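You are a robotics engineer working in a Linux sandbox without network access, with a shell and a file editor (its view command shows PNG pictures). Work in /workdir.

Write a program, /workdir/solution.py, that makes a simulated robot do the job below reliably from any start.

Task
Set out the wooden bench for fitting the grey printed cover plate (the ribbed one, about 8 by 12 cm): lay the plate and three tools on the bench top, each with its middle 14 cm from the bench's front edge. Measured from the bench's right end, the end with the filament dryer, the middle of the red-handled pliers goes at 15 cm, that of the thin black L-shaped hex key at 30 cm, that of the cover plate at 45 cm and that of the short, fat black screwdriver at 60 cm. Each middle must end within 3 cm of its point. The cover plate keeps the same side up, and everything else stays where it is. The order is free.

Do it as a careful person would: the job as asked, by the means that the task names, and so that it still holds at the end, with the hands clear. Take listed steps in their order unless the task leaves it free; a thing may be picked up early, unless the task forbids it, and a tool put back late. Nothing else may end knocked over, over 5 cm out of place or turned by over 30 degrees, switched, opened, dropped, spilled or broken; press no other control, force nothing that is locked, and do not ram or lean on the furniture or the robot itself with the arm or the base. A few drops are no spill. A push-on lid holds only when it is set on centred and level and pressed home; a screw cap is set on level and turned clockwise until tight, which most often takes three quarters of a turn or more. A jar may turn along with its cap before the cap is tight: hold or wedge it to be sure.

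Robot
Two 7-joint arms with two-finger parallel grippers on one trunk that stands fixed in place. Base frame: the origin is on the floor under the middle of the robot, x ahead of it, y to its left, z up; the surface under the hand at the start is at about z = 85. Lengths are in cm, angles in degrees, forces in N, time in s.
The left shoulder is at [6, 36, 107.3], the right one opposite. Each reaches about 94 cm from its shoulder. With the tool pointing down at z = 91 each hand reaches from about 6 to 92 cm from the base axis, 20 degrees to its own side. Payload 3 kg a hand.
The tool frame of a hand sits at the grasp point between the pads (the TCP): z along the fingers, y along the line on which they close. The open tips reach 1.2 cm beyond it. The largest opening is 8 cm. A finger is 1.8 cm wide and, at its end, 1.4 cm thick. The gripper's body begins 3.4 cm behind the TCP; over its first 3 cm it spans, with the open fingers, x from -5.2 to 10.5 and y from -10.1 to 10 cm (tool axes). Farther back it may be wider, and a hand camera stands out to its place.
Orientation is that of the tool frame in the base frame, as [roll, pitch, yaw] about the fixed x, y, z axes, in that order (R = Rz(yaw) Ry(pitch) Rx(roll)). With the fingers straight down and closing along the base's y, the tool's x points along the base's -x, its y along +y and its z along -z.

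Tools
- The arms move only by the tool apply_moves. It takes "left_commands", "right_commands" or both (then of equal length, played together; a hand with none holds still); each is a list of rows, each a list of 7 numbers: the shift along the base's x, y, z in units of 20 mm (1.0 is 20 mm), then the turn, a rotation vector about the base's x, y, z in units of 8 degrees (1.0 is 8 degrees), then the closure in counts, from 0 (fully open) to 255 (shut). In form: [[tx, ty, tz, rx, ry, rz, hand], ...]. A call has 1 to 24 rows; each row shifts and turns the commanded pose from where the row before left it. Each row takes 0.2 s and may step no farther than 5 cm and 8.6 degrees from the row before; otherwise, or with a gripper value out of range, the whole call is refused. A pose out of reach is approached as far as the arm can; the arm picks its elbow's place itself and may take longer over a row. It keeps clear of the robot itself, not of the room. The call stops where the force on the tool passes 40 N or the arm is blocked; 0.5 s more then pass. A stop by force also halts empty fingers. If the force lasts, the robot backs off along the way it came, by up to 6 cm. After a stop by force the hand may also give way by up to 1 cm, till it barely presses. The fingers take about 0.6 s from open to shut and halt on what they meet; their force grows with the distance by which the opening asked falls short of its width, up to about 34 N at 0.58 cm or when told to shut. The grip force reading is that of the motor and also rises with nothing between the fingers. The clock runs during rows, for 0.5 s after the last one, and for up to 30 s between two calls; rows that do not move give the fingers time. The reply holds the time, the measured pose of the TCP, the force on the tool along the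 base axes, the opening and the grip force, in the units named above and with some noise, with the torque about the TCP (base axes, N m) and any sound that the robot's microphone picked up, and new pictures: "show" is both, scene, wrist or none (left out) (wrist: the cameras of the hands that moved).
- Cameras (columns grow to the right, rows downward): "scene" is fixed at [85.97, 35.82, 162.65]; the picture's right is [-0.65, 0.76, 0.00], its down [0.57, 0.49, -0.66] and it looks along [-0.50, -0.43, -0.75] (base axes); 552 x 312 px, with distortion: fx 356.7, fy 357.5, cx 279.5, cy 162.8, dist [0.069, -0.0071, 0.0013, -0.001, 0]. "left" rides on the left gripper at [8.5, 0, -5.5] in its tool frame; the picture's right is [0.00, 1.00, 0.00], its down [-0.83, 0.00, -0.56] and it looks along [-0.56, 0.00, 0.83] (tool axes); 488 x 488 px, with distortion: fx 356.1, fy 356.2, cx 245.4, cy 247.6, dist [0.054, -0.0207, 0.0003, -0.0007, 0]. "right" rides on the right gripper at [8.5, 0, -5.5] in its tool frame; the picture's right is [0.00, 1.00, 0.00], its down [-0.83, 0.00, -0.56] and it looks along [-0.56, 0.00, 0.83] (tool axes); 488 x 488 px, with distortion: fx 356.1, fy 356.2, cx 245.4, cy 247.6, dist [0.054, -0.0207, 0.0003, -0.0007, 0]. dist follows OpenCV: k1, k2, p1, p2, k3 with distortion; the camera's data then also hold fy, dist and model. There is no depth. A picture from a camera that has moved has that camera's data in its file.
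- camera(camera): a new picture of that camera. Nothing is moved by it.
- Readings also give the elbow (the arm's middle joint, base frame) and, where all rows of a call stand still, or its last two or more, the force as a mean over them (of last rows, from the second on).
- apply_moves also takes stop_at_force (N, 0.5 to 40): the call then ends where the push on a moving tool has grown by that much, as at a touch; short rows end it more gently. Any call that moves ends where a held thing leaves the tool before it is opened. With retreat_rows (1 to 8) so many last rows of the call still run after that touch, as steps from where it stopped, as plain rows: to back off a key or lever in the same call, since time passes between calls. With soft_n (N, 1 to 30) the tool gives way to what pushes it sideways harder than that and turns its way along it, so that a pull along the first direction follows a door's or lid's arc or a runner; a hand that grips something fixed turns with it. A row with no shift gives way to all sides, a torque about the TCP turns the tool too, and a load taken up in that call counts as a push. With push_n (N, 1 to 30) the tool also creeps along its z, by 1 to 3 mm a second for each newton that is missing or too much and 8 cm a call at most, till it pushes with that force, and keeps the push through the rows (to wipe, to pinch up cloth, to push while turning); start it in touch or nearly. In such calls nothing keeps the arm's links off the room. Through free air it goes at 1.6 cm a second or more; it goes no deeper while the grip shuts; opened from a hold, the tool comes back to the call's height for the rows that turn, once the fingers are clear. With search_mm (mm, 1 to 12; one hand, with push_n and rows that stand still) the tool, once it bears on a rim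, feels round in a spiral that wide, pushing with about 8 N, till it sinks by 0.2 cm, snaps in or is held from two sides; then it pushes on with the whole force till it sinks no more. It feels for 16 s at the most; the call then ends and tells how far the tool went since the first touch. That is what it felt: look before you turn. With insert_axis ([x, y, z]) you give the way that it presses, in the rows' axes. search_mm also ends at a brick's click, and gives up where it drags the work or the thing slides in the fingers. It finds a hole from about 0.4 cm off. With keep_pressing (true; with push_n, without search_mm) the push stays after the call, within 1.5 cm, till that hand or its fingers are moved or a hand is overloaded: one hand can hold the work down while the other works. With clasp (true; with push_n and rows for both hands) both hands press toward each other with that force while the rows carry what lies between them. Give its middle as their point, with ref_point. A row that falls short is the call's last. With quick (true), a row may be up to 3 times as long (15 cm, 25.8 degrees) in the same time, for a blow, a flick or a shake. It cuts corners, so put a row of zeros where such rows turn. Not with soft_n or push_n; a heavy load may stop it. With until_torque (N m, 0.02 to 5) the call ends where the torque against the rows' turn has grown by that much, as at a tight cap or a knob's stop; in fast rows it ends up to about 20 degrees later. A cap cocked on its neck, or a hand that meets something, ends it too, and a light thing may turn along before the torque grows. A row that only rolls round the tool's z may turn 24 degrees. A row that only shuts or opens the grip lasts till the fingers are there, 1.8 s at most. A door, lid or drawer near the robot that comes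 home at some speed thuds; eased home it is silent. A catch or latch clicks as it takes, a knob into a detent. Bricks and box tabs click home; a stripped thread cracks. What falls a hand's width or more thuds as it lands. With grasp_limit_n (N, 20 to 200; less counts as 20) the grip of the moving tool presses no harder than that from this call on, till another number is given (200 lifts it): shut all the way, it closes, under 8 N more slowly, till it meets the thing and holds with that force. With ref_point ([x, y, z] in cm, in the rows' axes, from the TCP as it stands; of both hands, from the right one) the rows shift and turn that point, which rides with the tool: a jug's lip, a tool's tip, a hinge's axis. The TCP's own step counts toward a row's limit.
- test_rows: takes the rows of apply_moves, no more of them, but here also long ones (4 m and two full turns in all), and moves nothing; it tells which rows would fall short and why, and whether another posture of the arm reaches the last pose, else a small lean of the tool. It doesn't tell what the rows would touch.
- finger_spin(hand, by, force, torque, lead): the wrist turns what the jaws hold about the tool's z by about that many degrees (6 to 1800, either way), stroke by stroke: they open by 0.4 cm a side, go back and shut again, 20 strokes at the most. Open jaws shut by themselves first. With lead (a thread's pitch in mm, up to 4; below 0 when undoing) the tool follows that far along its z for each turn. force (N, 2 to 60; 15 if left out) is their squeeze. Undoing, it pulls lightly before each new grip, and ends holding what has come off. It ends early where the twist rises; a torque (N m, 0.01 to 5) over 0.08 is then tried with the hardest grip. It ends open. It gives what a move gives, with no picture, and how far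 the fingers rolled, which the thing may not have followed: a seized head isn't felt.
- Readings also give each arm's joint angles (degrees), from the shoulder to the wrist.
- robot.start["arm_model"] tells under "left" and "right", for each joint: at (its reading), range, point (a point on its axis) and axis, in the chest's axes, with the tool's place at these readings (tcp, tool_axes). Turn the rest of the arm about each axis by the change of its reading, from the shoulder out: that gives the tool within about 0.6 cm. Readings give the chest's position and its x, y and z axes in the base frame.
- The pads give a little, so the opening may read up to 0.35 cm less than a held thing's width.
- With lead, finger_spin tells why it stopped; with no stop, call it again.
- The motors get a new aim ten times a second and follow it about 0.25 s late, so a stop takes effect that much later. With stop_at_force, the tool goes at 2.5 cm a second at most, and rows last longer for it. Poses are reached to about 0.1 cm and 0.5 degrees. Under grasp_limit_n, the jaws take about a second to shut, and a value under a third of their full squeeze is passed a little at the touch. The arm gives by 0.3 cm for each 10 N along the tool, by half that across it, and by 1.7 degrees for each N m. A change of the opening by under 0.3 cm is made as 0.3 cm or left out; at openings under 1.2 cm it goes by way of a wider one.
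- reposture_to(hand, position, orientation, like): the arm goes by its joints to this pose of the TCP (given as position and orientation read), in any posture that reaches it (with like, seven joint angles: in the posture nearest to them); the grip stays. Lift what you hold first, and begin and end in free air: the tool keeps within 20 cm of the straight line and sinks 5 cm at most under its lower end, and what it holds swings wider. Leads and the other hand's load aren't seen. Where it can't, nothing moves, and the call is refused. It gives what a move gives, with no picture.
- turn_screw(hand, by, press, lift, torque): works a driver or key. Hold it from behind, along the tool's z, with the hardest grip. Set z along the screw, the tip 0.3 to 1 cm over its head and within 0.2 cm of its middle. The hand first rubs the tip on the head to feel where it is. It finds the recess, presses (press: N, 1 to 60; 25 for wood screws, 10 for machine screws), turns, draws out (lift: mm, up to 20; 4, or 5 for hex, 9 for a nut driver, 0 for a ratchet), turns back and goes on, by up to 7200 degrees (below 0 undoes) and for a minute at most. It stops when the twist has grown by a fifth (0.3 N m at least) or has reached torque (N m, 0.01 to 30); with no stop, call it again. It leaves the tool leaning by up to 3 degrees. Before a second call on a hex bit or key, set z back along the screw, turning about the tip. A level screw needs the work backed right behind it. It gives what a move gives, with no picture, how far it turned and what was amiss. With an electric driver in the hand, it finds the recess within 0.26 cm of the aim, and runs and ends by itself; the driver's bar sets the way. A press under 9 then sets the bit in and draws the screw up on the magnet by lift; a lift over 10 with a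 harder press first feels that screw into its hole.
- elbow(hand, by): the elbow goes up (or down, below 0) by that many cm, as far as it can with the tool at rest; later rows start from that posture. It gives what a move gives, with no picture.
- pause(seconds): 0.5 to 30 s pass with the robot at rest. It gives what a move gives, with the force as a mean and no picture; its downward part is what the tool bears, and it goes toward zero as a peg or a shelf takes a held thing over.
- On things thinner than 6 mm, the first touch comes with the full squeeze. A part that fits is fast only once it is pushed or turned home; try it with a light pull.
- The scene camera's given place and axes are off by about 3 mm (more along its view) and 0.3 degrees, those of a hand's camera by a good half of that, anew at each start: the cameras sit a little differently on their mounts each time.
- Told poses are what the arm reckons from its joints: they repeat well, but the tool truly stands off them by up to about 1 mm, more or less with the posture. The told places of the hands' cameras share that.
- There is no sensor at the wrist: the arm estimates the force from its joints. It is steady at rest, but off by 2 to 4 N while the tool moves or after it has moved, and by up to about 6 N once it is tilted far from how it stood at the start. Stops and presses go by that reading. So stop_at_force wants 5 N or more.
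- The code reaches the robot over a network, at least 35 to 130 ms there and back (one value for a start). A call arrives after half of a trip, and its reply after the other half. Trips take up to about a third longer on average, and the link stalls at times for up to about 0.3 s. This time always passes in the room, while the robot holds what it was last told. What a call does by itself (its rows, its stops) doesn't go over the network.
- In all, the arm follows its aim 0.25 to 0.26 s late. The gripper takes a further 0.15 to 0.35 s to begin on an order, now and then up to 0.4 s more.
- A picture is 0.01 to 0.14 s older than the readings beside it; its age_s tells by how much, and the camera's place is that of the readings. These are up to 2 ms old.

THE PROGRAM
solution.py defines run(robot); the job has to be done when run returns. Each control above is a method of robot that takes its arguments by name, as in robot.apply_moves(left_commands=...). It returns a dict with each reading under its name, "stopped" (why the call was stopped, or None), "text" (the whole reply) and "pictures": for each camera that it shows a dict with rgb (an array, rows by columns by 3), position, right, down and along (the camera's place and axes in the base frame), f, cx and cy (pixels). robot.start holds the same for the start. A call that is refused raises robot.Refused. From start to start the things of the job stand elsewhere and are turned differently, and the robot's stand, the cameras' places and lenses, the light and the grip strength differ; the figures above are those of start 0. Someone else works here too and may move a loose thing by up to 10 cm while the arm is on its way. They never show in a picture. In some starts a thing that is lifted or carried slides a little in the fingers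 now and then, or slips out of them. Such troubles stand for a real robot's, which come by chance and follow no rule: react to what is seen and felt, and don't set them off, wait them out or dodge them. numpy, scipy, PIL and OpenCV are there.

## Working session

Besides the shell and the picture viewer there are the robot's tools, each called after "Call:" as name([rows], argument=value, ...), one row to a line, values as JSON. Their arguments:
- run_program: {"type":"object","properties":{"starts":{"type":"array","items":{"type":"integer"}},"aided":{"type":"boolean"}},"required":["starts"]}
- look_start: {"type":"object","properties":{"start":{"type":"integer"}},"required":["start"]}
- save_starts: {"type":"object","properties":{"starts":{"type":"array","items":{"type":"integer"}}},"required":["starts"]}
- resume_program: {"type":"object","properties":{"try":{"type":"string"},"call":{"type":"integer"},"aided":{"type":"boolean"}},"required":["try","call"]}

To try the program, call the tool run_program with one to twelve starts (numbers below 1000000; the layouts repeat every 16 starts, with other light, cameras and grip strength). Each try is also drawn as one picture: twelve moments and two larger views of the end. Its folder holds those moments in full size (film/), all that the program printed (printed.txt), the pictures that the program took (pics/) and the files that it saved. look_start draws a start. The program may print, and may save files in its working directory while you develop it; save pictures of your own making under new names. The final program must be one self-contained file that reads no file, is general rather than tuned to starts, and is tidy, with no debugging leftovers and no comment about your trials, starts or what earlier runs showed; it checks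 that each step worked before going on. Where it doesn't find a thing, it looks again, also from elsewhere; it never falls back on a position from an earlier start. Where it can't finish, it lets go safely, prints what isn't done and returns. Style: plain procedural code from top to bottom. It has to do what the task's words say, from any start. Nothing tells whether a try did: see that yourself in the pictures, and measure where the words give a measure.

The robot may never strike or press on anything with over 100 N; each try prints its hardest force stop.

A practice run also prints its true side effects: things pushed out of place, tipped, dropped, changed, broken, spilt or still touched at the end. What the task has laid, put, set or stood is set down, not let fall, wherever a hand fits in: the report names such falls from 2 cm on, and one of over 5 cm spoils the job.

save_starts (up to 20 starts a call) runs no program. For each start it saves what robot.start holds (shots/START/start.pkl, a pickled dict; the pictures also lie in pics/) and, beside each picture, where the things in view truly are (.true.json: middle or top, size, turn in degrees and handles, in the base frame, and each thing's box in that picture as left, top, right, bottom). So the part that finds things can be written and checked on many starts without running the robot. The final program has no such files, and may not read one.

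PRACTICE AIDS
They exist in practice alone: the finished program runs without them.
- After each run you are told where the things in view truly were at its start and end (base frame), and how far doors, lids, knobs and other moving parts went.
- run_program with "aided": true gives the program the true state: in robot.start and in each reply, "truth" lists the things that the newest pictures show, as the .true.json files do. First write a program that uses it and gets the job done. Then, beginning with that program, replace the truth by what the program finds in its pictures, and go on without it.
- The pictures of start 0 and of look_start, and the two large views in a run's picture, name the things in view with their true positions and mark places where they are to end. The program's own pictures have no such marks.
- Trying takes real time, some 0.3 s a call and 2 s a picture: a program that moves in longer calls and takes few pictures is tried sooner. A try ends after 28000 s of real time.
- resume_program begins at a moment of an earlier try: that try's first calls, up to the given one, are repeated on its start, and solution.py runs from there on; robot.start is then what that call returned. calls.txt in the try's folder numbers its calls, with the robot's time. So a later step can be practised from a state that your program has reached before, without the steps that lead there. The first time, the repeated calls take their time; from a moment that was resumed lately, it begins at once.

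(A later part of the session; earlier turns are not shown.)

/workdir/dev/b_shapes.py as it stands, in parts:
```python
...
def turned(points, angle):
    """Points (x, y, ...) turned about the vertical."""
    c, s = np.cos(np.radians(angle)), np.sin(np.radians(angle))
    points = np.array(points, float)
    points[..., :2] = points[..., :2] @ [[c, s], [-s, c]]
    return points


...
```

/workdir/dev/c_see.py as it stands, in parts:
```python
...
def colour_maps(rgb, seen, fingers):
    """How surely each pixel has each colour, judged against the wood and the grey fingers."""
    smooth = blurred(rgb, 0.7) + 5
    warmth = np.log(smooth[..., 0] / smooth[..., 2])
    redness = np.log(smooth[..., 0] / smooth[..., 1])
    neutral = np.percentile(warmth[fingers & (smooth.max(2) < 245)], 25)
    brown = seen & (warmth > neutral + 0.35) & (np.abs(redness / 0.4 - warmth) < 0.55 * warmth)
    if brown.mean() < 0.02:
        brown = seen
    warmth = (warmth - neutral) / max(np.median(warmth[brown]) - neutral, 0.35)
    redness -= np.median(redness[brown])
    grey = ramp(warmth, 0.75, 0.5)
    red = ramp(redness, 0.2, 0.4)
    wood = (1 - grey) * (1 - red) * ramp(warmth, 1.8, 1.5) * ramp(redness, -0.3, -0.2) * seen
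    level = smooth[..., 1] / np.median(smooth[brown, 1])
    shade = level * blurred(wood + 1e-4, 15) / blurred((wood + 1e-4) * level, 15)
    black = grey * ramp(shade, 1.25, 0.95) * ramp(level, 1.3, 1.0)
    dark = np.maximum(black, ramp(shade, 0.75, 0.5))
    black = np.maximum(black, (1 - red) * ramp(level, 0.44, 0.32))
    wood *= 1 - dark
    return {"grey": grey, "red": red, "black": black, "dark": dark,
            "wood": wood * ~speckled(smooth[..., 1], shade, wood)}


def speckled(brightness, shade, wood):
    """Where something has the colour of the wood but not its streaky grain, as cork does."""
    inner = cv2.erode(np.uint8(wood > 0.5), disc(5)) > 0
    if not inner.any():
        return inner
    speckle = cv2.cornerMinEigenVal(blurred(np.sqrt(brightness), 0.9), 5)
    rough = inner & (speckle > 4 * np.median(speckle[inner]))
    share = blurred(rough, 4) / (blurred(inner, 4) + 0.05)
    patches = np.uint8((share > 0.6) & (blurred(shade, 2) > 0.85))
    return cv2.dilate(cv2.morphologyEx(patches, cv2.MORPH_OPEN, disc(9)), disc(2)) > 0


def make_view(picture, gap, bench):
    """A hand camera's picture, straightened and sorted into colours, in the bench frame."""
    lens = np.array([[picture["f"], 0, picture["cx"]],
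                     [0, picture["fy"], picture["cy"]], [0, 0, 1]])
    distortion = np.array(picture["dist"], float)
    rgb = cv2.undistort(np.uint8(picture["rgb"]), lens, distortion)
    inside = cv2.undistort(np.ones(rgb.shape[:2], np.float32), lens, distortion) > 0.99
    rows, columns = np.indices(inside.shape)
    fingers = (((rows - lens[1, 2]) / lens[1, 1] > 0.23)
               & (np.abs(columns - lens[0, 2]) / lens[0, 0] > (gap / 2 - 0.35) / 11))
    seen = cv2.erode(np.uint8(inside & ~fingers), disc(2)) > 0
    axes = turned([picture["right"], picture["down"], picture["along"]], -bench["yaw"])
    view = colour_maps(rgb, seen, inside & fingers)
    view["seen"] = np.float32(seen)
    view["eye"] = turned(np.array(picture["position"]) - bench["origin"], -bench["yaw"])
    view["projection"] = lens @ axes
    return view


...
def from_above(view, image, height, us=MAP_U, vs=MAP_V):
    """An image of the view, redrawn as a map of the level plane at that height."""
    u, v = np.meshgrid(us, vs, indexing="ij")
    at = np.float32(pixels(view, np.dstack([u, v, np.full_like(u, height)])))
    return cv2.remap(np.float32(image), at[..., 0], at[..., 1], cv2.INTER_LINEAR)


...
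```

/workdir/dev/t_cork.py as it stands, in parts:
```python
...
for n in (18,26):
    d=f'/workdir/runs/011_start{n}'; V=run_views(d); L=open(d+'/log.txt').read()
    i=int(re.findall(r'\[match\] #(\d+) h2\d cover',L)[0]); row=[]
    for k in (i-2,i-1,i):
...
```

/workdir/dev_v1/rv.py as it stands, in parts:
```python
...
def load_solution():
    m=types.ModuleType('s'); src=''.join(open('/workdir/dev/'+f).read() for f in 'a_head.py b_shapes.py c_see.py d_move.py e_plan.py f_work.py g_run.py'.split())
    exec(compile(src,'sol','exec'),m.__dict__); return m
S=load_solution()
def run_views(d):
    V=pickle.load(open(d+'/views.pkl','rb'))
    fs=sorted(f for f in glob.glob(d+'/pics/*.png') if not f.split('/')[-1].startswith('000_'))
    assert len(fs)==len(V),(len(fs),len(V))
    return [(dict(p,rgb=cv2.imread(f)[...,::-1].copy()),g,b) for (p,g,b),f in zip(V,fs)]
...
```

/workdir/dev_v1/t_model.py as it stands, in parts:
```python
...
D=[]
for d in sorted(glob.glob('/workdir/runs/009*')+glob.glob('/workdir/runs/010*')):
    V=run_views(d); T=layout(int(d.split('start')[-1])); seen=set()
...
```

View /workdir/viz/o.png

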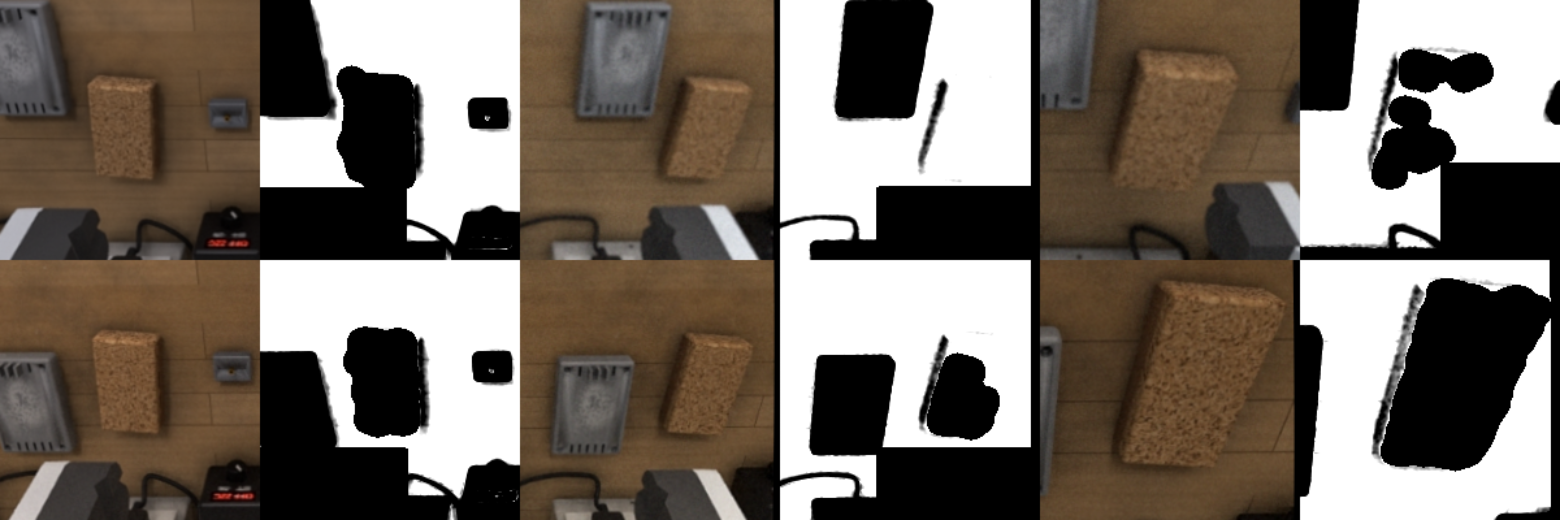

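```bash
cd /workdir/dev; python - <<'E'
def sub(f,a,b):
    s=open(f).read(); assert a in s,(f,a); open(f,'w').write(s.replace(a,b))
sub('c_see.py','''    return {"grey": grey, "red": red, "black": black, "dark": dark,
            "wood": wood * ~speckled(smooth[..., 1], shade, wood)}''','''    cork = speckled(smooth[..., 1], shade, wood)
    return {"grey": grey, "red": red, "black": black, "dark": dark,
            "wood": wood * ~cork, "cork": cork}''')
E
cat > t_cork2.py <<'E'
from rv import *
import inspect
src=open('c_see.py').read(); f=src[src.index('def speckled'):src.index('def make_view')]
U,Vv=np.meshgrid(S.MAP_U,S.MAP_V,indexing='ij')
q=S.turned(np.dstack([U-34,Vv-50]),5)
core=(abs(q[...,0])<5)&(abs(q[...,1])<2.6); near=(abs(q[...,0])<8.5)&(abs(q[...,1])<6); work=(U>1)&(U<30)&(Vv>1)&(Vv<85)&~near
for d in sorted(glob.glob('/workdir/runs/009*')+glob.glob('/workdir/runs/01[012]*')):
    V=run_views(d); L=open(d+'/log.txt').read()
    i=int(re.findall(r'\[match\] #(\d+) h2\d cover',L)[0]); j=int(re.findall(r'\[match\] #(\d+) h2\d screw',L)[0]); out=[]
    for k in ('4 *','3 *','2.5 *'):
        exec(f.replace('4 * np.median',k+' np.median'),S.__dict__)
        cov=[];fp=[]
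        for n in (i-2,i-1,i,j):
            v=S.make_view(*V[n]); m=S.from_above(v,v['cork']*v['seen'],3)>.5
            cov.append(f'{m[core].mean():.1f}'); fp.append(m[work].sum()/16)
        out.append(' '.join(cov)+f' fp{max(fp):3.0f}')
    print(d[-7:],' | '.join(out))
E
python t_cork2.py
```

```text
_start3 1.0 1.0 1.0 0.5 fp  0 | 1.0 1.0 1.0 0.5 fp  4 | 1.0 1.0 1.0 0.5 fp  7
_start0 0.8 1.0 1.0 0.4 fp  0 | 1.0 1.0 1.0 0.4 fp  0 | 1.0 1.0 1.0 0.4 fp  0
_start1 1.0 0.8 1.0 0.2 fp  0 | 1.0 1.0 1.0 0.2 fp  0 | 1.0 1.0 1.0 0.2 fp  0
_start4 1.0 1.0 1.0 0.6 fp  0 | 1.0 1.0 1.0 0.6 fp  1 | 1.0 1.0 1.0 0.6 fp  2
_start5 1.0 1.0 1.0 0.5 fp  0 | 1.0 1.0 1.0 0.5 fp  4 | 1.0 1.0 1.0 0.5 fp  7
_start7 1.0 1.0 0.9 0.4 fp  0 | 1.0 1.0 0.9 0.4 fp  0 | 1.0 1.0 0.9 0.4 fp  0
_start8 1.0 1.0 1.0 1.0 fp  0 | 1.0 1.0 1.0 1.0 fp  0 | 1.0 1.0 1.0 1.0 fp  2
start18 1.0 0.0 0.5 1.0 fp  0 | 1.0 0.5 0.8 1.0 fp  0 | 1.0 0.8 0.9 1.0 fp  0
start22 1.0 1.0 1.0 0.2 fp  0 | 1.0 1.0 1.0 0.2 fp  0 | 1.0 1.0 1.0 0.2 fp  0
start25 1.0 1.0 1.0 1.0 fp  0 | 1.0 1.0 1.0 1.0 fp  0 | 1.0 1.0 1.0 1.0 fp  0
start26 1.0 0.8 1.0 0.3 fp  1 | 1.0 1.0 1.0 0.3 fp  1 | 1.0 1.0 1.0 0.3 fp  1
start27 1.0 1.0 0.9 1.0 fp  0 | 1.0 1.0 0.9 1.0 fp  4 | 1.0 1.0 0.9 1.0 fp 21
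start28 1.0 1.0 1.0 0.6 fp  0 | 1.0 1.0 1.0 0.6 fp  0 | 1.0 1.0 1.0 0.6 fp  0
start29 1.0 1.0 0.9 0.2 fp  0 | 1.0 1.0 0.9 0.2 fp  0 | 1.0 1.0 0.9 0.2 fp  0
start30 1.0 1.0 1.0 0.1 fp  0 | 1.0 1.0 1.0 0.1 fp  0 | 1.0 1.0 1.0 0.1 fp  0
start31 1.0 1.0 1.0 1.0 fp  0 | 1.0 1.0 1.0 1.0 fp  2 | 1.0 1.0 1.0 1.0 fp  5
start19 1.0 1.0 1.0 0.6 fp  0 | 1.0 1.0 1.0 0.6 fp  0 | 1.0 1.0 1.0 0.6 fp  6
start21 1.0 1.0 1.0 0.5 fp  0 | 1.0 1.0 1.0 0.5 fp  0 | 1.0 1.0 1.0 0.5 fp  0
start23 1.0 1.0 0.8 0.4 fp  0 | 1.0 1.0 0.8 0.4 fp  0 | 1.0 1.0 0.8 0.4 fp  0
start24 1.0 1.0 1.0 1.0 fp  0 | 1.0 1.0 1.0 1.0 fp  0 | 1.0 1.0 1.0 1.0 fp  0
```

```bash
cd /workdir; ls; ls dev; wc -l dev/[a-g]_*.py; cat dev/build.sh; cat dev/a_head.py dev/b_shapes.py
```

```text
dev
dev_v1
feat0.py
geo.py
lib_exp.py
meas.py
meas2.py
mont.py
mp.py
pics
runs
shots
showp.py
sm.py
solution.py
start0
tab.py
tr.py
viz
a_head.py
b_shapes.py
build.sh
c_see.py
d_move.py
ds.py
e_plan.py
f_work.py
g_run.py
rv.py
t_all.py
t_back.py
t_cal.py
t_cal2.py
t_close.py
t_cork.py
t_cork2.py
t_k.py
t_maps.py
t_model.py
t_overlay.py
t_plan.py
t_runs.py
t_wood.py
z_debug.py
z_force.py
   45 dev/a_head.py
   65 dev/b_shapes.py
  229 dev/c_see.py
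  103 dev/d_move.py
  147 dev/e_plan.py
  135 dev/f_work.py
   94 dev/g_run.py
  818 total
#!/bin/bash
cd /workdir/dev
cat a_head.py b_shapes.py c_see.py d_move.py e_plan.py f_work.py g_run.py > /workdir/solution.py
for f in "$@"; do cat $f >> /workdir/solution.py; done
python -m pyflakes /workdir/solution.py 2>/dev/null; python -c "import ast;ast.parse(open('/workdir/solution.py').read())"; wc -l /workdir/solution.py
"""Lay the cover plate and three tools in a row on the bench.

The program finds the bench's corner with a hand camera and then repeats one round until
everything lies in place: survey the bench, pick a thing that is off its point, look at it
closely and move it. Tools are carried; the plate is too wide for the jaws and is slid.

Lengths are in cm, angles in degrees. Places are in the bench frame: u from the front edge,
v from the right end, h above the top. A thing's pose is [u, v, yaw, state], where state
is the angle by which the pliers stand open, or by which the hex key is rolled over.
"""
import cv2
import numpy as np
from scipy.optimize import minimize
from scipy.spatial.transform import Rotation

BENCH_HEIGHT = 85.0
GOALS = {"pliers": (14.0, 15.0), "hex key": (14.0, 30.0),      # in the order of work
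         "screwdriver": (14.0, 60.0), "cover plate": (14.0, 45.0)}
AIM = 1.2               # a thing farther than this from its point is moved again
ALLOWED = 3.0           # the distance that the task allows
MAX_ATTEMPTS = 10       # for each thing

CELL = 0.25             # size of a cell in maps of the bench top
MAP_U = np.arange(-2.0, 54.0, CELL)
MAP_V = np.arange(-2.0, 116.0, CELL)
FAIR_MATCH = 0.65       # least match between a shape and a picture that counts as found
SURE_MATCH = 0.84       # below this, the thing is looked for from more places

SHOULDERS = {"left": np.array([6.0, 36.0, 107.3]), "right": np.array([6.0, -36.0, 107.3])}
WRIST_REACH = 80.4      # from shoulder to wrist, arm stretched
WRIST = np.array([0.0, 0.0, -21.0])         # these three in tool axes
CAMERA = np.array([8.5, 0.0, -5.5])
HAND_CORNERS = np.array([(x, side * y, z) for side in (1, -1) for x, y, z in (
    (2.3, 10.1, -3.4), (-2.3, 10.1, -3.4), (-5.2, 1.8, -4.4), (11.0, 2.5, -4.6))])
FULLY_OPEN = 8.0
TOUCH_FORCE = 7.0
BUMP_FORCE = 14.0
CLEAR_HEIGHT = 16.0     # the hand moves freely above this

# Where a hand's camera surveys the bench from, and where a hand waits while the other works.
STATIONS = [("right", (9, 24, 45)), ("left", (9, 68, 45))]
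SPARE_STATIONS = [("left", (9, 88, 45)), ("right", (7, 42, 42)),
                  ("right", (12, 20, 36)), ("left", (12, 60, 36))]
WAITING = {"right": (6, 15, 40), "left": (6, 82, 40)}


# ---------------------------------------------------------------- shapes of the things

def turned(points, angle):
    """Points (x, y, ...) turned about the vertical."""
    c, s = np.cos(np.radians(angle)), np.sin(np.radians(angle))
    points = np.array(points, float)
    points[..., :2] = points[..., :2] @ [[c, s], [-s, c]]
    return points


def prism(outline, low, high):
    return np.array([(x, y, h) for x, y in outline for h in (low, high)])


def box(x0, x1, y0, y1, height):
    return prism([(x0, y0), (x1, y0), (x1, y1), (x0, y1)], 0.0, height)


def rod(rings, height, slope=0.0):
    """A round part that lies about along x, from rings (x, y, radius)."""
    angles = np.linspace(0, 2 * np.pi, 12, endpoint=False)
    return np.array([(x, y + r * np.cos(a), height + slope * x + r * np.sin(a))
                     for x, y, r in rings for a in angles])


PIVOT = np.array([4.8, 0.0, 0.0])
PLIERS_HALF = [
    ("grey", prism([(8.7, 0), (8.7, -0.45), (6.5, -1.15), (4.2, -1.0), (3.7, 0)], 0.4, 1.2)),
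    ("grey", rod([(4.0, 0.55, 0.5), (1.5, 1.5, 0.5)], 0.8)),
    ("red", rod([(1.4, 1.55, 0.6), (0.7, 1.68, 0.75), (-1.5, 1.9, 0.66)], 0.8)),
    ("red", rod([(-1.5, 1.9, 0.66), (-5.0, 2.08, 0.64)], 0.8)),
    ("red", rod([(-5.0, 2.08, 0.64), (-8.6, 2.0, 0.5)], 0.8))]
SHAPES = {
    "cover plate": [("grey", box(-6, 6, -4, 4, 2.0))],
    "hex key": [("dark", box(-4.75, 4.7, -1.8, -1.35, 0.35)),
                ("dark", box(4.25, 4.7, -1.8, 1.8, 0.35))],
    "screwdriver": [("grey", rod([(0.5, 0, 0.27), (4.5, 0, 0.25)], 1.15, -0.1)),
                    ("black", rod([(-4.3, 0, 1.3), (-3.9, 0, 1.62), (-2.8, 0, 1.8),
                                   (0.5, 0, 1.33)], 1.15, -0.1))]}
STATES = {"pliers": (0, 14, 28), "hex key": (0, 180), "screwdriver": (0,), "cover plate": (0,)}


def on_bench(points, pose):
    """Points of a thing's own frame in the bench frame."""
    points = turned(points, pose[2])
    points[..., :2] += pose[:2]
    return points


def on_pliers_half(points, side, spread):
    """Points of one half of the pliers, swung about the pivot; side is 1 or -1."""
    return (turned(points - PIVOT, -spread / 2) + PIVOT) * [1, side, 1]


def parts(name, pose):
    """The convex parts of a thing as (colour, corner points in the bench frame)."""
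    if name == "pliers":
        shape = [(colour, on_pliers_half(points, side, pose[3]))
                 for colour, points in PLIERS_HALF for side in (1, -1)]
    else:
        side = np.cos(np.radians(pose[3]))
        shape = [(colour, points * [1, side, 1]) for colour, points in SHAPES[name]]
    return [(colour, on_bench(points, pose)) for colour, points in shape]
```

```bash
cd /workdir; cat dev/c_see.py dev/d_move.py
```

```text
# ---------------------------------------------------------------- reading pictures

def ramp(value, zero, one):
    return np.clip((value - zero) / (one - zero), 0, 1).astype(np.float32)


def blurred(image, sigma):
    return cv2.GaussianBlur(np.float32(image), (0, 0), sigma)


def disc(radius):
    return cv2.getStructuringElement(cv2.MORPH_ELLIPSE, (2 * int(round(radius)) + 1,) * 2)


def colour_maps(rgb, seen, fingers):
    """How surely each pixel has each colour, judged against the wood and the grey fingers."""
    smooth = blurred(rgb, 0.7) + 5
    warmth = np.log(smooth[..., 0] / smooth[..., 2])
    redness = np.log(smooth[..., 0] / smooth[..., 1])
    neutral = np.percentile(warmth[fingers & (smooth.max(2) < 245)], 25)
    brown = seen & (warmth > neutral + 0.35) & (np.abs(redness / 0.4 - warmth) < 0.55 * warmth)
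    if brown.mean() < 0.02:
        brown = seen
    warmth = (warmth - neutral) / max(np.median(warmth[brown]) - neutral, 0.35)
    redness -= np.median(redness[brown])
    grey = ramp(warmth, 0.75, 0.5)
    red = ramp(redness, 0.2, 0.4)
    wood = (1 - grey) * (1 - red) * ramp(warmth, 1.8, 1.5) * ramp(redness, -0.3, -0.2) * seen
    level = smooth[..., 1] / np.median(smooth[brown, 1])
    shade = level * blurred(wood + 1e-4, 15) / blurred((wood + 1e-4) * level, 15)
    black = grey * ramp(shade, 1.25, 0.95) * ramp(level, 1.3, 1.0)
    dark = np.maximum(black, ramp(shade, 0.75, 0.5))
    black = np.maximum(black, (1 - red) * ramp(level, 0.44, 0.32))
    wood *= 1 - dark
    cork = speckled(smooth[..., 1], shade, wood)
    return {"grey": grey, "red": red, "black": black, "dark": dark,
            "wood": wood * ~cork, "cork": cork}


def speckled(brightness, shade, wood):
    """Where something has the colour of the wood but not its streaky grain, as cork does."""
    inner = cv2.erode(np.uint8(wood > 0.5), disc(5)) > 0
    if not inner.any():
        return inner
    speckle = cv2.cornerMinEigenVal(blurred(np.sqrt(brightness), 0.9), 5)
    rough = inner & (speckle > 4 * np.median(speckle[inner]))
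    share = blurred(rough, 4) / (blurred(inner, 4) + 0.05)
    patches = np.uint8((share > 0.6) & (blurred(shade, 2) > 0.85))
    return cv2.dilate(cv2.morphologyEx(patches, cv2.MORPH_OPEN, disc(9)), disc(2)) > 0


def make_view(picture, gap, bench):
    """A hand camera's picture, straightened and sorted into colours, in the bench frame."""
    lens = np.array([[picture["f"], 0, picture["cx"]],
                     [0, picture["fy"], picture["cy"]], [0, 0, 1]])
    distortion = np.array(picture["dist"], float)
    rgb = cv2.undistort(np.uint8(picture["rgb"]), lens, distortion)
    inside = cv2.undistort(np.ones(rgb.shape[:2], np.float32), lens, distortion) > 0.99
    rows, columns = np.indices(inside.shape)
    fingers = (((rows - lens[1, 2]) / lens[1, 1] > 0.23)
               & (np.abs(columns - lens[0, 2]) / lens[0, 0] > (gap / 2 - 0.35) / 11))
    seen = cv2.erode(np.uint8(inside & ~fingers), disc(2)) > 0
    axes = turned([picture["right"], picture["down"], picture["along"]], -bench["yaw"])
    view = colour_maps(rgb, seen, inside & fingers)
    view["seen"] = np.float32(seen)
    view["eye"] = turned(np.array(picture["position"]) - bench["origin"], -bench["yaw"])
    view["projection"] = lens @ axes
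    return view


def pixels(view, points):
    image = (points - view["eye"]) @ view["projection"].T
    return np.clip(image[..., :2] / np.maximum(image[..., 2:], 0.3), -9000, 9000)


def from_above(view, image, height, us=MAP_U, vs=MAP_V):
    """An image of the view, redrawn as a map of the level plane at that height."""
    u, v = np.meshgrid(us, vs, indexing="ij")
    at = np.float32(pixels(view, np.dstack([u, v, np.full_like(u, height)])))
    return cv2.remap(np.float32(image), at[..., 0], at[..., 1], cv2.INTER_LINEAR)


def fill(image, points, value):
    """Paint the convex hull of points (column, row)."""
    cv2.fillConvexPoly(image, cv2.convexHull(np.int32(np.round(points * 16))), value, shift=4)


def silhouettes(name, pose, size, place):
    """A thing drawn as one mask for each of its colours; place maps points to pixels."""
    labels, colours = np.zeros(size, np.uint8), []
    for colour, points in parts(name, pose):
        if colour not in colours:
            colours.append(colour)
        fill(labels, place(points), colours.index(colour) + 1)
    return {colour: labels == i + 1 for i, colour in enumerate(colours)}


def in_picture(view, name, pose):
    return silhouettes(name, pose, view["seen"].shape, lambda points: pixels(view, points))


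def grown(masks, radius):
    return cv2.dilate(np.uint8(sum(masks.values())), disc(radius)) > 0


def templates(name, yaw, state):
    """A thing from above, as weights on map cells for each colour and for the rim around it."""
    cells, fine = 2 * int(11 / CELL) + 1, CELL / 3
    masks = silhouettes(name, np.array([0, 0, yaw, state]), (3 * cells,) * 2,
                        lambda points: points[:, 1::-1] / fine + 3 * cells // 2)
    area = sum(mask.sum() for mask in masks.values()) / 9
    weights = {colour: cv2.resize(np.float32(mask), (cells,) * 2, interpolation=cv2.INTER_AREA)
               for colour, mask in masks.items()}
    body = {colour: weight > 0.4 for colour, weight in weights.items()}
    rim = grown(body, 1.25 / CELL) & ~grown(body, 0.5 / CELL)
    return {"not wood": np.float32(rim / -rim.sum()),
            **{colour: weight / area for colour, weight in weights.items()}}


def rough_pose(view, name, vs, back):
    """The pose on a stretch of the bench at which a thing's outline fits best."""
    us = MAP_U[MAP_U < back + 8]
    shape = parts(name, np.zeros(4))
    height = max(points[:, 2].max() for _, points in shape) / 2
    images = {colour: cv2.dilate(view[colour], disc(1)) * view["seen"] for colour, _ in shape}
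    images["not wood"] = view["seen"] - view["wood"]
    maps = {colour: from_above(view, image, height, us, vs) for colour, image in images.items()}
    possible = np.outer((us > 2) & (us < back), vs > 2)
    best, best_pose = -np.inf, None
    for state in STATES[name]:
        for yaw in range(0, 180 if name == "cover plate" else 360, 4 if name == "hex key" else 6):
            score = sum(cv2.filter2D(maps[colour], -1, weights, borderType=cv2.BORDER_CONSTANT)
                        for colour, weights in templates(name, yaw, state).items())
            i, j = np.unravel_index(np.where(possible, score, -1).argmax(), score.shape)
            if score[i, j] > best:
                best, best_pose = score[i, j], np.array([us[i], vs[j], yaw, state], float)
    return best_pose


def fitted_pose(view, name, pose):
    """The pose near a given one at which the thing best covers its colours."""
    votes = {colour: (2 * view[colour] - 1) * view["seen"] for colour, _ in parts(name, pose)}
    steps = np.diag([0.5, 0.5, 5.0, 6.0])[:4 if name == "pliers" else 3]

    def misfit(change):
        masks = in_picture(view, name, pose + change @ steps)
        return -sum(votes[colour][mask].sum() for colour, mask in masks.items())

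    simplex = np.vstack([np.zeros(len(steps)), np.eye(len(steps))])
    for size in (1.0, -0.5):
        options = {"initial_simplex": size * simplex, "xatol": 0.05, "fatol": 5, "maxfev": 150}
        pose = pose + minimize(misfit, simplex[0], method="Nelder-Mead", options=options).x @ steps
    return pose


def match(view, name, pose):
    """From 0 to 1: how well a thing has its colours and wood around it; how much of it shows."""
    masks = in_picture(view, name, pose)
    seen = view["seen"] > 0
    pixels_per_cm = 350 / np.linalg.norm(view["eye"] - [pose[0], pose[1], 0])
    rim = grown(masks, 1.1 * pixels_per_cm) & ~grown(masks, 0.35 * pixels_per_cm) & seen
    inside = np.concatenate([cv2.dilate(view[colour], disc(1))[mask & seen]
                             for colour, mask in masks.items()])
    if len(inside) < 50 or not rim.any():
        return 0.0, 0.0
    at = np.float32(pixels(view, np.vstack([points for _, points in parts(name, pose)])))
    shown = cv2.remap(view["seen"], at[:, :1], at[:, 1:], cv2.INTER_NEAREST).mean()
    return inside.mean() + view["wood"][rim].mean() - 1, shown


def locate(view, name, back, near=None):
    """How well a thing shows in a view, and its pose; near narrows the search."""
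    middle, reach = (view["eye"][1], 42) if near is None else (near[1], 24)
    vs = MAP_V[np.abs(MAP_V - middle) < reach]
    pose = fitted_pose(view, name, rough_pose(view, name, vs, back))
    fit, shown = match(view, name, pose)
    return fit - 0.4 * (1 - shown), pose


def bench_corner(view):
    """The bench's front right corner and its yaw in the view's frame, or None."""
    us, vs = (np.arange(-45, 45, CELL) + view["eye"][axis] for axis in (0, 1))
    seen = from_above(view, view["seen"], 0, us, vs) > 0.99
    wood = np.uint8(seen & (from_above(view, view["wood"], 0, us, vs) > 0.5))
    wood = cv2.morphologyEx(cv2.morphologyEx(wood, cv2.MORPH_CLOSE, disc(2)),
                            cv2.MORPH_OPEN, disc(4))
    count, labels, stats, _ = cv2.connectedComponentsWithStats(wood)
    if count < 2:
        return None
    top = labels == 1 + stats[1:, cv2.CC_STAT_AREA].argmax()
    front = [(us[i] - CELL / 2, vs[j]) for j, i in enumerate(top.argmax(0))
             if i > 6 and seen[i - 6, j]]
    end = [(us[i], vs[j] - CELL / 2) for i, j in enumerate(top.argmax(1))
           if j > 6 and seen[i, j - 6]]
    if not front or not end:
        return None
    fits = []
    for yaw in np.arange(-25, 25, 0.2):
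        edges = turned(front, -yaw)[:, 0], turned(end, -yaw)[:, 1]
        corner = [np.median(edge) for edge in edges]
        lengths = [CELL * ramp(np.abs(edge - at), 0.8, 0).sum() for edge, at in zip(edges, corner)]
        fits.append((sum(lengths), min(lengths), yaw, corner))
    _, shorter, yaw, corner = max(fits)
    return (turned(corner + [0], yaw), yaw) if shorter > 12 else None


def back_line(view):
    """How far from the front edge the dryer's wide black console begins, or None."""
    us, vs = MAP_U[MAP_U > 5], MAP_V[MAP_V > 2]
    dark = np.uint8(from_above(view, view["dark"] * view["seen"], 0, us, vs) > 0.5)
    dark = cv2.morphologyEx(dark, cv2.MORPH_CLOSE, disc(3))
    filled = cv2.boxFilter(np.float32(dark), -1, (int(18 / CELL), int(4 / CELL)), anchor=(0, 0),
                           borderType=cv2.BORDER_CONSTANT)
    rows = np.flatnonzero((filled > 0.85).any(1))
    return us[rows[0]] if len(rows) else None


def clearance_map(views, name, pose):
    """For each cell of the bench top, the distance to anything but the named thing."""
    bare = taken = np.zeros((len(MAP_U), len(MAP_V)), bool)
    for view in views:
        shown = view["seen"] * ~grown(in_picture(view, name, pose), 6)
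        bare = bare | (from_above(view, shown * view["wood"], 0) > 0.5)
        taken = taken | (from_above(view, shown * (1 - view["wood"]), 0) > 0.5)
    _, labels, stats, _ = cv2.connectedComponentsWithStats(np.uint8(taken & ~bare))
    clutter = (labels > 0) & (stats[labels, cv2.CC_STAT_AREA] * CELL ** 2 > 3)
    return cv2.distanceTransform(np.uint8(~clutter), cv2.DIST_L2, 5) * CELL


# ---------------------------------------------------------------- moving the hands

def pointing(yaw=0.0, lean=0.0):
    """Tool axes with the fingers down; lean tips them away from the camera's side."""
    return Rotation.from_euler("ZY", [yaw, 180 - lean], degrees=True)


def tip_height(lean):
    """Height of the TCP above a level surface that the finger tips touch."""
    return np.interp(lean, [0, 12, 20], [1.18, 1.35, 1.5])


def to_bench(job, point):
    return turned(np.array(point) - job["bench"]["origin"], -job["bench"]["yaw"])


def tcp(job, hand):
    return to_bench(job, job["reading"][hand + "_position"])


def gap(job, hand):
    return job["reading"][hand + "_finger_gap"]


def reaches(job, hand, place, axes, margin=1.0):
    wrist = place + axes.apply(WRIST)
    return np.linalg.norm(wrist - to_bench(job, SHOULDERS[hand])) < WRIST_REACH - margin


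def shift(job, hand, by, turn=(0, 0, 0), step=4.0, **options):
    """Shift and turn the hand along a straight line; False if it was stopped."""
    by, turn = turned([by, turn], job["bench"]["yaw"])
    count = int(np.ceil(max(1, np.linalg.norm(by) / step, np.linalg.norm(turn) / 8)))
    closure = round(255 * (1 - job["opening"][hand] / FULLY_OPEN))
    row = (by / count / 2).tolist() + (turn / count / 8).tolist() + [closure]
    for done in range(0, count, 24):
        rows = {hand + "_commands": [row] * min(24, count - done)}
        job["reading"] = job["robot"].apply_moves(**rows, **options)
        if job["reading"]["stopped"]:
            return False
    return True


def move(job, hand, place, axes, **options):
    """Take the hand to a pose; False if it didn't get there."""
    now = Rotation.from_euler("xyz", job["reading"][hand + "_orientation"], degrees=True)
    now = Rotation.from_euler("z", -job["bench"]["yaw"], degrees=True) * now
    turn = (axes * now.inv()).as_rotvec(degrees=True)
    return (shift(job, hand, place - tcp(job, hand), turn, **options)
            and np.linalg.norm(place - tcp(job, hand)) < 1.0)


def set_opening(job, hand, opening):
    job["opening"][hand] = float(np.clip(opening, 0, FULLY_OPEN))
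    shift(job, hand, (0, 0, 0))


def feel_way(job, hand, place, slack=0.3):
    """Creep to a place; False if the hand is held up twice at one spot, short by over slack."""
    left = np.inf
    for _ in range(5):
        arrived = shift(job, hand, place - tcp(job, hand), step=0.4, stop_at_force=TOUCH_FORCE)
        before, left = left, np.linalg.norm(place - tcp(job, hand))
        if arrived or left < slack:
            return True
        if left > before - 0.3:
            break
    return False


def holding(job, hand):
    return job["opening"][hand] == 0 and gap(job, hand) > 0.15


def let_go(job, hand):
    """Set down whatever the hand holds, lift the hand clear and open it."""
    if holding(job, hand) and job["reading"]["stopped"]:
        set_opening(job, hand, 0)       # after a slip, the jaws may still be shutting
    if holding(job, hand):
        feel_way(job, hand, np.append(tcp(job, hand)[:2], job["grip height"] - 0.05))
        set_opening(job, hand, gap(job, hand) + 1.6)
    if tcp(job, hand)[2] < CLEAR_HEIGHT:
        shift(job, hand, (0, 0, CLEAR_HEIGHT - tcp(job, hand)[2]), step=2.5)
    if job["opening"][hand] < FULLY_OPEN:
        set_opening(job, hand, FULLY_OPEN)


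def look(job, hand):
    picture = job["robot"].camera(camera=hand)["pictures"][hand]
    return make_view(picture, gap(job, hand), job["bench"])


def look_from(job, hand, eye, lean):
    """A view with the hand's camera at that place, or nearer the robot if it is out of reach."""
    axes = pointing(0, lean)
    place = eye - axes.apply(CAMERA)
    for _ in range(20):
        if not reaches(job, hand, place, axes):
            place[0] -= 1
    move(job, hand, place, axes)
    return look(job, hand)
```

```bash
cd /workdir; cat dev/e_plan.py dev/f_work.py dev/g_run.py
```

```text
# ---------------------------------------------------------------- planning

def cells_under(shapes):
    """The map cells under convex shapes, each given by its corner points."""
    covered = np.zeros((len(MAP_U), len(MAP_V)), np.uint8)
    for points in shapes:
        fill(covered, (points[:, 1::-1] - [MAP_V[0], MAP_U[0]]) / CELL, 1)
    return np.argwhere(covered)


def clearances(space, cells, by=(0, 0)):
    """The distance to other things at each of these cells, once shifted."""
    at = np.clip(cells + np.int32(np.round(np.divide(by, CELL))), 0, np.array(space.shape) - 1)
    return space[at[:, 0], at[:, 1]]


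def hold(spot, yaw, lean, opening):
    """A way to set the hand on a thing: TCP and yaw in the thing's own frame."""
    return {"spot": np.array(spot, float), "yaw": yaw, "lean": lean, "opening": opening}


def hand_pose(way, pose):
    return on_bench(way["spot"], pose), pointing(pose[2] + way["yaw"], way["lean"])


def finger_shapes(way, pose):
    place, axes = hand_pose(way, pose)
    faces = way["opening"] / 2 + np.array([0, 1.5])
    return [place + axes.apply([(x, side * y, 1.0) for x in (-0.9, 0.9) for y in faces])
            for side in (1, -1)]


def finger_clearance(space, way, pose):
    return clearances(space, cells_under(finger_shapes(way, pose))).min()


def back_room(job, way, pose):
    """How far the hand's body stays in front of the equipment along the back of the bench."""
    place, axes = hand_pose(way, pose)
    return job["back"] - (place + axes.apply(HAND_CORNERS))[:, 0].max()


def grips(name, pose):
    """The grips on a tool, best first, as (name, TCP, the tool's width there, opening)."""
    if name == "hex key":
        long_leg = -1.55 * np.cos(np.radians(pose[3]))
        return [(f"long leg at {x}", (x, long_leg, tip_height(0) - 0.1), 0.5, opening)
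                for opening in (3.0, 2.0) for x in (1.0, 0.0, 2.0, -1.0, 3.0, -3.0)]
    if name == "screwdriver":
        handle = [(f"handle at {x}", (x, 0, 1.7), 3.4, opening)
                  for opening in (5.2, 4.6) for x in (-2.5, -2.0, -3.1)]
        return handle + [("shaft", (2.2, 0, 1.4), 0.55, 2.2)]
    opening = 7.2 + 8.2 * np.sin(np.radians(max(pose[3], 0)) / 2)
    handles = [("handles", (0.6, 0, 1.4), 4.8, min(opening, FULLY_OPEN))] if opening < 9 else []
    return handles + [("head", (5.4, 0, 1.4), 2.3, 4.6)]


def best_grip(job, hand, name, pose, space):
    """The grip on a tool that leaves the fingers room and has failed least, or None."""
    easy_yaw = 25 if hand == "right" else -25
    yaw = (pose[2] - easy_yaw + 90) % 180 - 90 + easy_yaw - pose[2]
    best, best_way = -np.inf, None
    for rank, (label, spot, width, opening) in enumerate(grips(name, pose)):
        way = dict(hold(spot, yaw, 0, opening), label=label, width=width)
        room = min(finger_clearance(space, way, pose), 0.7)
        score = room - 0.03 * rank - job["failed"].count(label)
        if (score > best and back_room(job, way, pose) > 0
                and reaches(job, hand, *hand_pose(way, pose), margin=0.3)):
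            best, best_way = score, way
    return best_way


def best_hook(job, hand, pose, space):
    """A way to set the fingers behind the pliers' head and handle, or None."""
    side = 1 if np.sin(np.radians(pose[2])) < 0 else -1
    head = np.array([4.7, side * 1.25, 0])
    handle = on_pliers_half(np.array([-4.6, 2.7, 0]), side, max(pose[3], 0))
    behind = turned(head - handle, side * 90) / np.linalg.norm(head - handle)
    yaw = np.degrees(np.arctan2(behind[1], behind[0]))
    for lean, least_room in ((20, 1.0), (28, -1.0)):
        spot = (head + handle) / 2 + 0.75 * behind + [0, 0, tip_height(lean) + 0.3]
        way = hold(spot, yaw, lean, FULLY_OPEN)
        if (back_room(job, way, pose) > least_room and finger_clearance(space, way, pose) > 0
                and reaches(job, hand, *hand_pose(way, pose))):
            return way
    return None


def best_press(job, hand, name, pose):
    """A way to set the finger tips on the plate or on the pliers' pivot, as upright and as
    central as there is room for, or None."""
    if name == "pliers":
        top, opening, choices = (4.6, 0, 1.2), 0.3, ((15, 0), (22, 0), (28, 0))
    else:
        top, opening, choices = (0, 0, 2.0), 3.8, ((15, 0), (22, 0), (22, 1.5), (28, 2), (28, 3.5))
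    for lean, forward in choices:
        spot = top + turned([-forward, 0, tip_height(lean)], -pose[2])
        way = hold(spot, -pose[2], lean, opening)
        if back_room(job, way, pose) > 0 and reaches(job, hand, *hand_pose(way, pose)):
            return way
    return None


def best_route(space, cells, routes):
    """The clearest of some routes, and the area of other things that it runs into.
    A route is a list of its corners, as shifts from where the cells are."""
    at_start = (clearances(space, cells) == 0).sum()
    ranked = []
    for index, route in enumerate(routes):
        cost, overlap = 0.0, 0.0
        for start, end in zip([np.zeros(2)] + route, route):
            length = np.linalg.norm(end - start)
            stops = np.linspace(start, end, int(np.ceil(length / 0.75)) + 1)[1:]
            for stop in stops:
                room = clearances(space, cells, stop)
                area = max((room == 0).sum() - at_start, 0) * CELL ** 2
                cost += length / len(stops) * (0.05 + max(1.5 - room.min(), 0) ** 2 + 2 * area)
                overlap = max(overlap, area)
        ranked.append((cost + 0.1 * len(route), index, overlap))
    _, index, overlap = min(ranked)
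    return routes[index], overlap


def route_to(job, hand, name, pose, way, space, goal):
    """A thing's route to a goal, or to the nearest place in the row that is free and within
    this hand's reach, and the area that it runs into; the route is None if there is none."""
    place, axes = hand_pose(way, pose)
    shapes = [points for _, points in parts(name, pose)]
    cells = cells_under(shapes + finger_shapes(way, pose))
    to_goal = goal - pose[:2]
    for short in np.arange(0, max(abs(to_goal[1]) - 3, 1), 2):
        end = to_goal - [0, np.copysign(short, to_goal[1])]
        if (reaches(job, hand, place + [*end, 0], axes, margin=2.0)
                and (clearances(space, cells, end) == 0).sum() * CELL ** 2 < 1):
            break
    else:
        return None, 0.0
    routes = [[end]]
    for lane in [end[0], *np.arange(7, 27, 2) - pose[0]]:
        for aside in (0.0, -1.5, 1.5, 0.5 * end[1], 0.75 * end[1]):
            corners = np.array([(0, 0), (0, aside), (lane, aside), (lane, end[1]), end])
            route = [b for a, b in zip(corners, corners[1:]) if np.any(a != b)]
            if all(reaches(job, hand, place + [*corner, 0], axes, margin=0.3) for corner in route):
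                routes.append(route)
    return best_route(space, cells, routes)


# ---------------------------------------------------------------- moving one thing

def checked_pose(job, hand, name, pose, slack):
    """A thing's pose after a new look, or None if it is more than slack from where it was."""
    view = look(job, hand)
    seen = fitted_pose(view, name, pose)
    fit, shown = match(view, name, seen)
    if fit < 0.5 or np.linalg.norm(seen[:2] - pose[:2]) > slack or abs(seen[2] - pose[2]) > 7:
        print(f"No longer in the same place: {name}.")
        return None
    return seen if shown > 0.9 else pose


def over(way, pose, rise):
    """The hand's pose on its way down to a thing: along the fingers, the last 2 cm plumb."""
    place, axes = hand_pose(way, pose)
    along = axes.apply([0, 0, 1.0])
    return place + [*(along[:2] * (2 - rise)), rise], axes


def approach(job, hand, name, pose, way):
    """Bring the hand down to just over a thing, looking between the fingers on the way.
    Returns the thing's pose, or None if it has moved or the hand is held up."""
    job["opening"][hand] = max(way["opening"], 3.0)
    if not move(job, hand, *over(way, pose, 12)):
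        return None
    for rise, slack in ((8, 1.2), (4, 0.7)):
        if not move(job, hand, *over(way, pose, rise), step=2.0):
            return None
        pose = checked_pose(job, hand, name, pose, slack)
        if pose is None:
            return None
    job["opening"][hand] = way["opening"]
    return pose if feel_way(job, hand, over(way, pose, 2)[0]) else None


def follow(job, hand, route, **options):
    """Shift the hand along a route; False if it is stopped or its grip changes."""
    width = gap(job, hand)
    for start, end in zip([np.zeros(2)] + route, route):
        if not shift(job, hand, [*(end - start), 0], **options):
            return False
        if abs(gap(job, hand) - width) > min(0.6 * width + 0.05, 0.8):
            return False
    return True


def carry(job, hand, name, pose, way, space):
    """Grip a tool and carry it to just over its point, low enough that a fall does no harm."""
    if route_to(job, hand, name, pose, way, space, GOALS[name])[0] is None:
        return "no free place"
    pose = approach(job, hand, name, pose, way)
    if pose is None:
        return "the approach was broken off"
    if not feel_way(job, hand, hand_pose(way, pose)[0]):
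        job["failed"].append(way["label"])
        return "a finger met something"
    job["grip height"] = tcp(job, hand)[2]
    set_opening(job, hand, 0)
    if not holding(job, hand) or abs(gap(job, hand) - way["width"]) > 1.0:
        job["failed"].append(way["label"])
        return "the grip missed"
    route, overlap = route_to(job, hand, name, pose, way, space, GOALS[name])
    if route is None:
        return "no free place"
    lifted = shift(job, hand, (0, 0, 1.5 if overlap < 0.5 else 4.0), step=1.0)
    if lifted and holding(job, hand) and follow(job, hand, route, step=2.0):
        return None
    return "held up on the way" if holding(job, hand) else "slipped out of the fingers"


def draw_forward(job, hand, pose, way, space):
    """Draw the pliers away from the back with the fingers, to where they can be gripped."""
    pose = approach(job, hand, "pliers", pose, way)
    if pose is None:
        return "the approach was broken off"
    if not feel_way(job, hand, hand_pose(way, pose)[0]):
        job["failed"].append("hook")
        return "a finger met something"
    pull = np.clip(pose[0] - (job["back"] - 16), 4, 12)
    cells = cells_under([points for _, points in parts("pliers", pose)])
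    routes = [[np.array([-pull, pull * aside])] for aside in (0, -0.12, 0.12, -0.25, 0.25)]
    route, _ = best_route(space, cells, routes)
    drawn = follow(job, hand, route, step=1.0, stop_at_force=BUMP_FORCE)
    shift(job, hand, (0.5, 0, 0))
    return None if drawn else "held up on the way"


def slide(job, hand, name, pose, space, goal):
    """Press the finger tips lightly on a thing and slide it to a goal."""
    way = best_press(job, hand, name, pose)
    if way is None:
        return "out of reach"
    route, overlap = route_to(job, hand, name, pose, way, space, goal)
    if route is None or overlap > 3:
        return "no free way"
    planned, pose = pose, approach(job, hand, name, pose, way)
    if pose is None:
        return "the approach was broken off"
    top = hand_pose(way, pose)[0]
    feel_way(job, hand, top - [0, 0, 0.8], slack=1.1)
    if not job["reading"]["stopped"] or abs(tcp(job, hand)[2] - top[2]) > 0.5:
        return "the fingers missed the top"
    if name == "cover plate" and checked_pose(job, hand, name, pose, 1.5) is None:
        return "the fingers landed off their spot"
    shift(job, hand, (0, 0, -0.25))
    route[-1] = route[-1] + planned[:2] - pose[:2]
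    slid = follow(job, hand, route, step=1.0, stop_at_force=BUMP_FORCE)
    return None if slid else "held up on the way"


def work_on(job, hand, name, pose, views):
    """One attempt at a thing. Returns None, or what went wrong."""
    other = "left" if hand == "right" else "right"
    if not move(job, other, np.array(WAITING[other], float), pointing()):
        return "the other hand couldn't make room"
    view = look_from(job, hand, (pose[0] - 15, pose[1], 26), 0)
    score, pose = locate(view, name, job["back"], near=pose)
    if score < FAIR_MATCH:
        return "not found in the close look"
    space = clearance_map(views + [view], name, pose)
    if name == "cover plate":
        return slide(job, hand, name, pose, space, GOALS[name])
    grip = best_grip(job, hand, name, pose, space)
    cramped = grip is None or back_room(job, grip, pose) < 3
    if name == "pliers" and cramped and pose[0] > job["back"] - 18:
        hook = best_hook(job, hand, pose, space)
        if hook is None or "hook" in job["failed"]:
            return slide(job, hand, name, pose, space, pose[:2] - [5, 0])
        return draw_forward(job, hand, pose, hook, space)
    if grip is None:
        return "no room for a grip"
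    return carry(job, hand, name, pose, grip, space)


# ---------------------------------------------------------------- the job

def adopt_corner(job, view):
    """Move the bench frame to the corner that a view shows; False if it shows none."""
    found = bench_corner(view)
    if found is not None:
        bench = job["bench"]
        job["bench"] = {"origin": bench["origin"] + turned(found[0], bench["yaw"]),
                        "yaw": bench["yaw"] + found[1]}
    return found is not None


def find_bench(job):
    """Find the bench's front right corner and the line of the equipment along its back."""
    start = tcp(job, "right")
    for du, dv in ((-8, -5), (-8, -13), (-18, -5), (2, -5), (-8, 5)):
        eye = (start[0] + du, start[1] + dv, 45)
        if adopt_corner(job, look_from(job, "right", eye, -20)):
            break
    else:
        return False
    for eye in ((9, 20, 45), (8, 16, 42), (6, 22, 47)):
        if adopt_corner(job, look_from(job, "right", eye, -15)):
            job["back"] = back_line(look(job, "right"))
            if job["back"] is not None:
                return True
    return False


def survey(job):
    """Views of the bench, and the poses of the things that they show."""
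    views, poses, scores = [], {}, dict.fromkeys(GOALS, FAIR_MATCH)
    lower_hand_first = sorted(STATIONS, key=lambda station: tcp(job, station[0])[2])
    for station in lower_hand_first + SPARE_STATIONS:
        sought = [name for name in GOALS if station in STATIONS or scores[name] < SURE_MATCH]
        if not sought:
            break
        views.append(look_from(job, station[0], station[1], -10))
        for name in sought:
            score, pose = locate(views[-1], name, job["back"])
            if score > scores[name]:
                scores[name], poses[name] = score, pose
    return views, poses


def nearer_hand(job, name, pose):
    """The hand that reaches a thing and has the shorter stretch to it and to its point."""
    def stretch(hand):
        shoulder = to_bench(job, SHOULDERS[hand])[:2]
        to_thing, to_goal = (np.linalg.norm(at - shoulder) for at in (pose[:2], GOALS[name]))
        return max(to_goal, to_thing) + 5 * max(to_thing - (WRIST_REACH - 3), 0)
    return min(SHOULDERS, key=stretch)


def lay_out(job):
    """Survey and move things until all lie in place or nothing more can be done."""
    attempts = dict.fromkeys(GOALS, 0)
    while True:
        views, poses = survey(job)
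        job["off"] = {name: np.linalg.norm(poses[name][:2] - GOALS[name])
                      for name in GOALS if name in poses}
        to_do = [name for name, off in job["off"].items()
                 if off > AIM and attempts[name] < MAX_ATTEMPTS]
        if not to_do:
            return
        name = min(to_do, key=lambda name: attempts[name] // 5)
        attempts[name] += 1
        hand = nearer_hand(job, name, poses[name])
        trouble = work_on(job, hand, name, poses[name], views)
        let_go(job, hand)
        if trouble:
            print(f"Attempt {attempts[name]} at the {name}: {trouble}.")


def run(robot):
    job = {"robot": robot, "reading": robot.start, "off": {}, "failed": [],
           "opening": dict.fromkeys(SHOULDERS, FULLY_OPEN),
           "bench": {"origin": np.array([0.0, 0.0, BENCH_HEIGHT]), "yaw": 0.0}}
    try:
        if find_bench(job):
            lay_out(job)
        else:
            print("The bench's corner or its dryer wasn't found.")
    except robot.Refused as refusal:
        print(f"A move was refused: {refusal}")
        for hand in SHOULDERS:
            let_go(job, hand)
    for name in GOALS:
        if name not in job["off"]:
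            print(f"Not done: {name}, not found.")
        else:
            verdict = "Done" if job["off"][name] < ALLOWED else "Not done"
            print(f"{verdict}: {name}, last seen {job['off'][name]:.1f} cm from the goal.")
```

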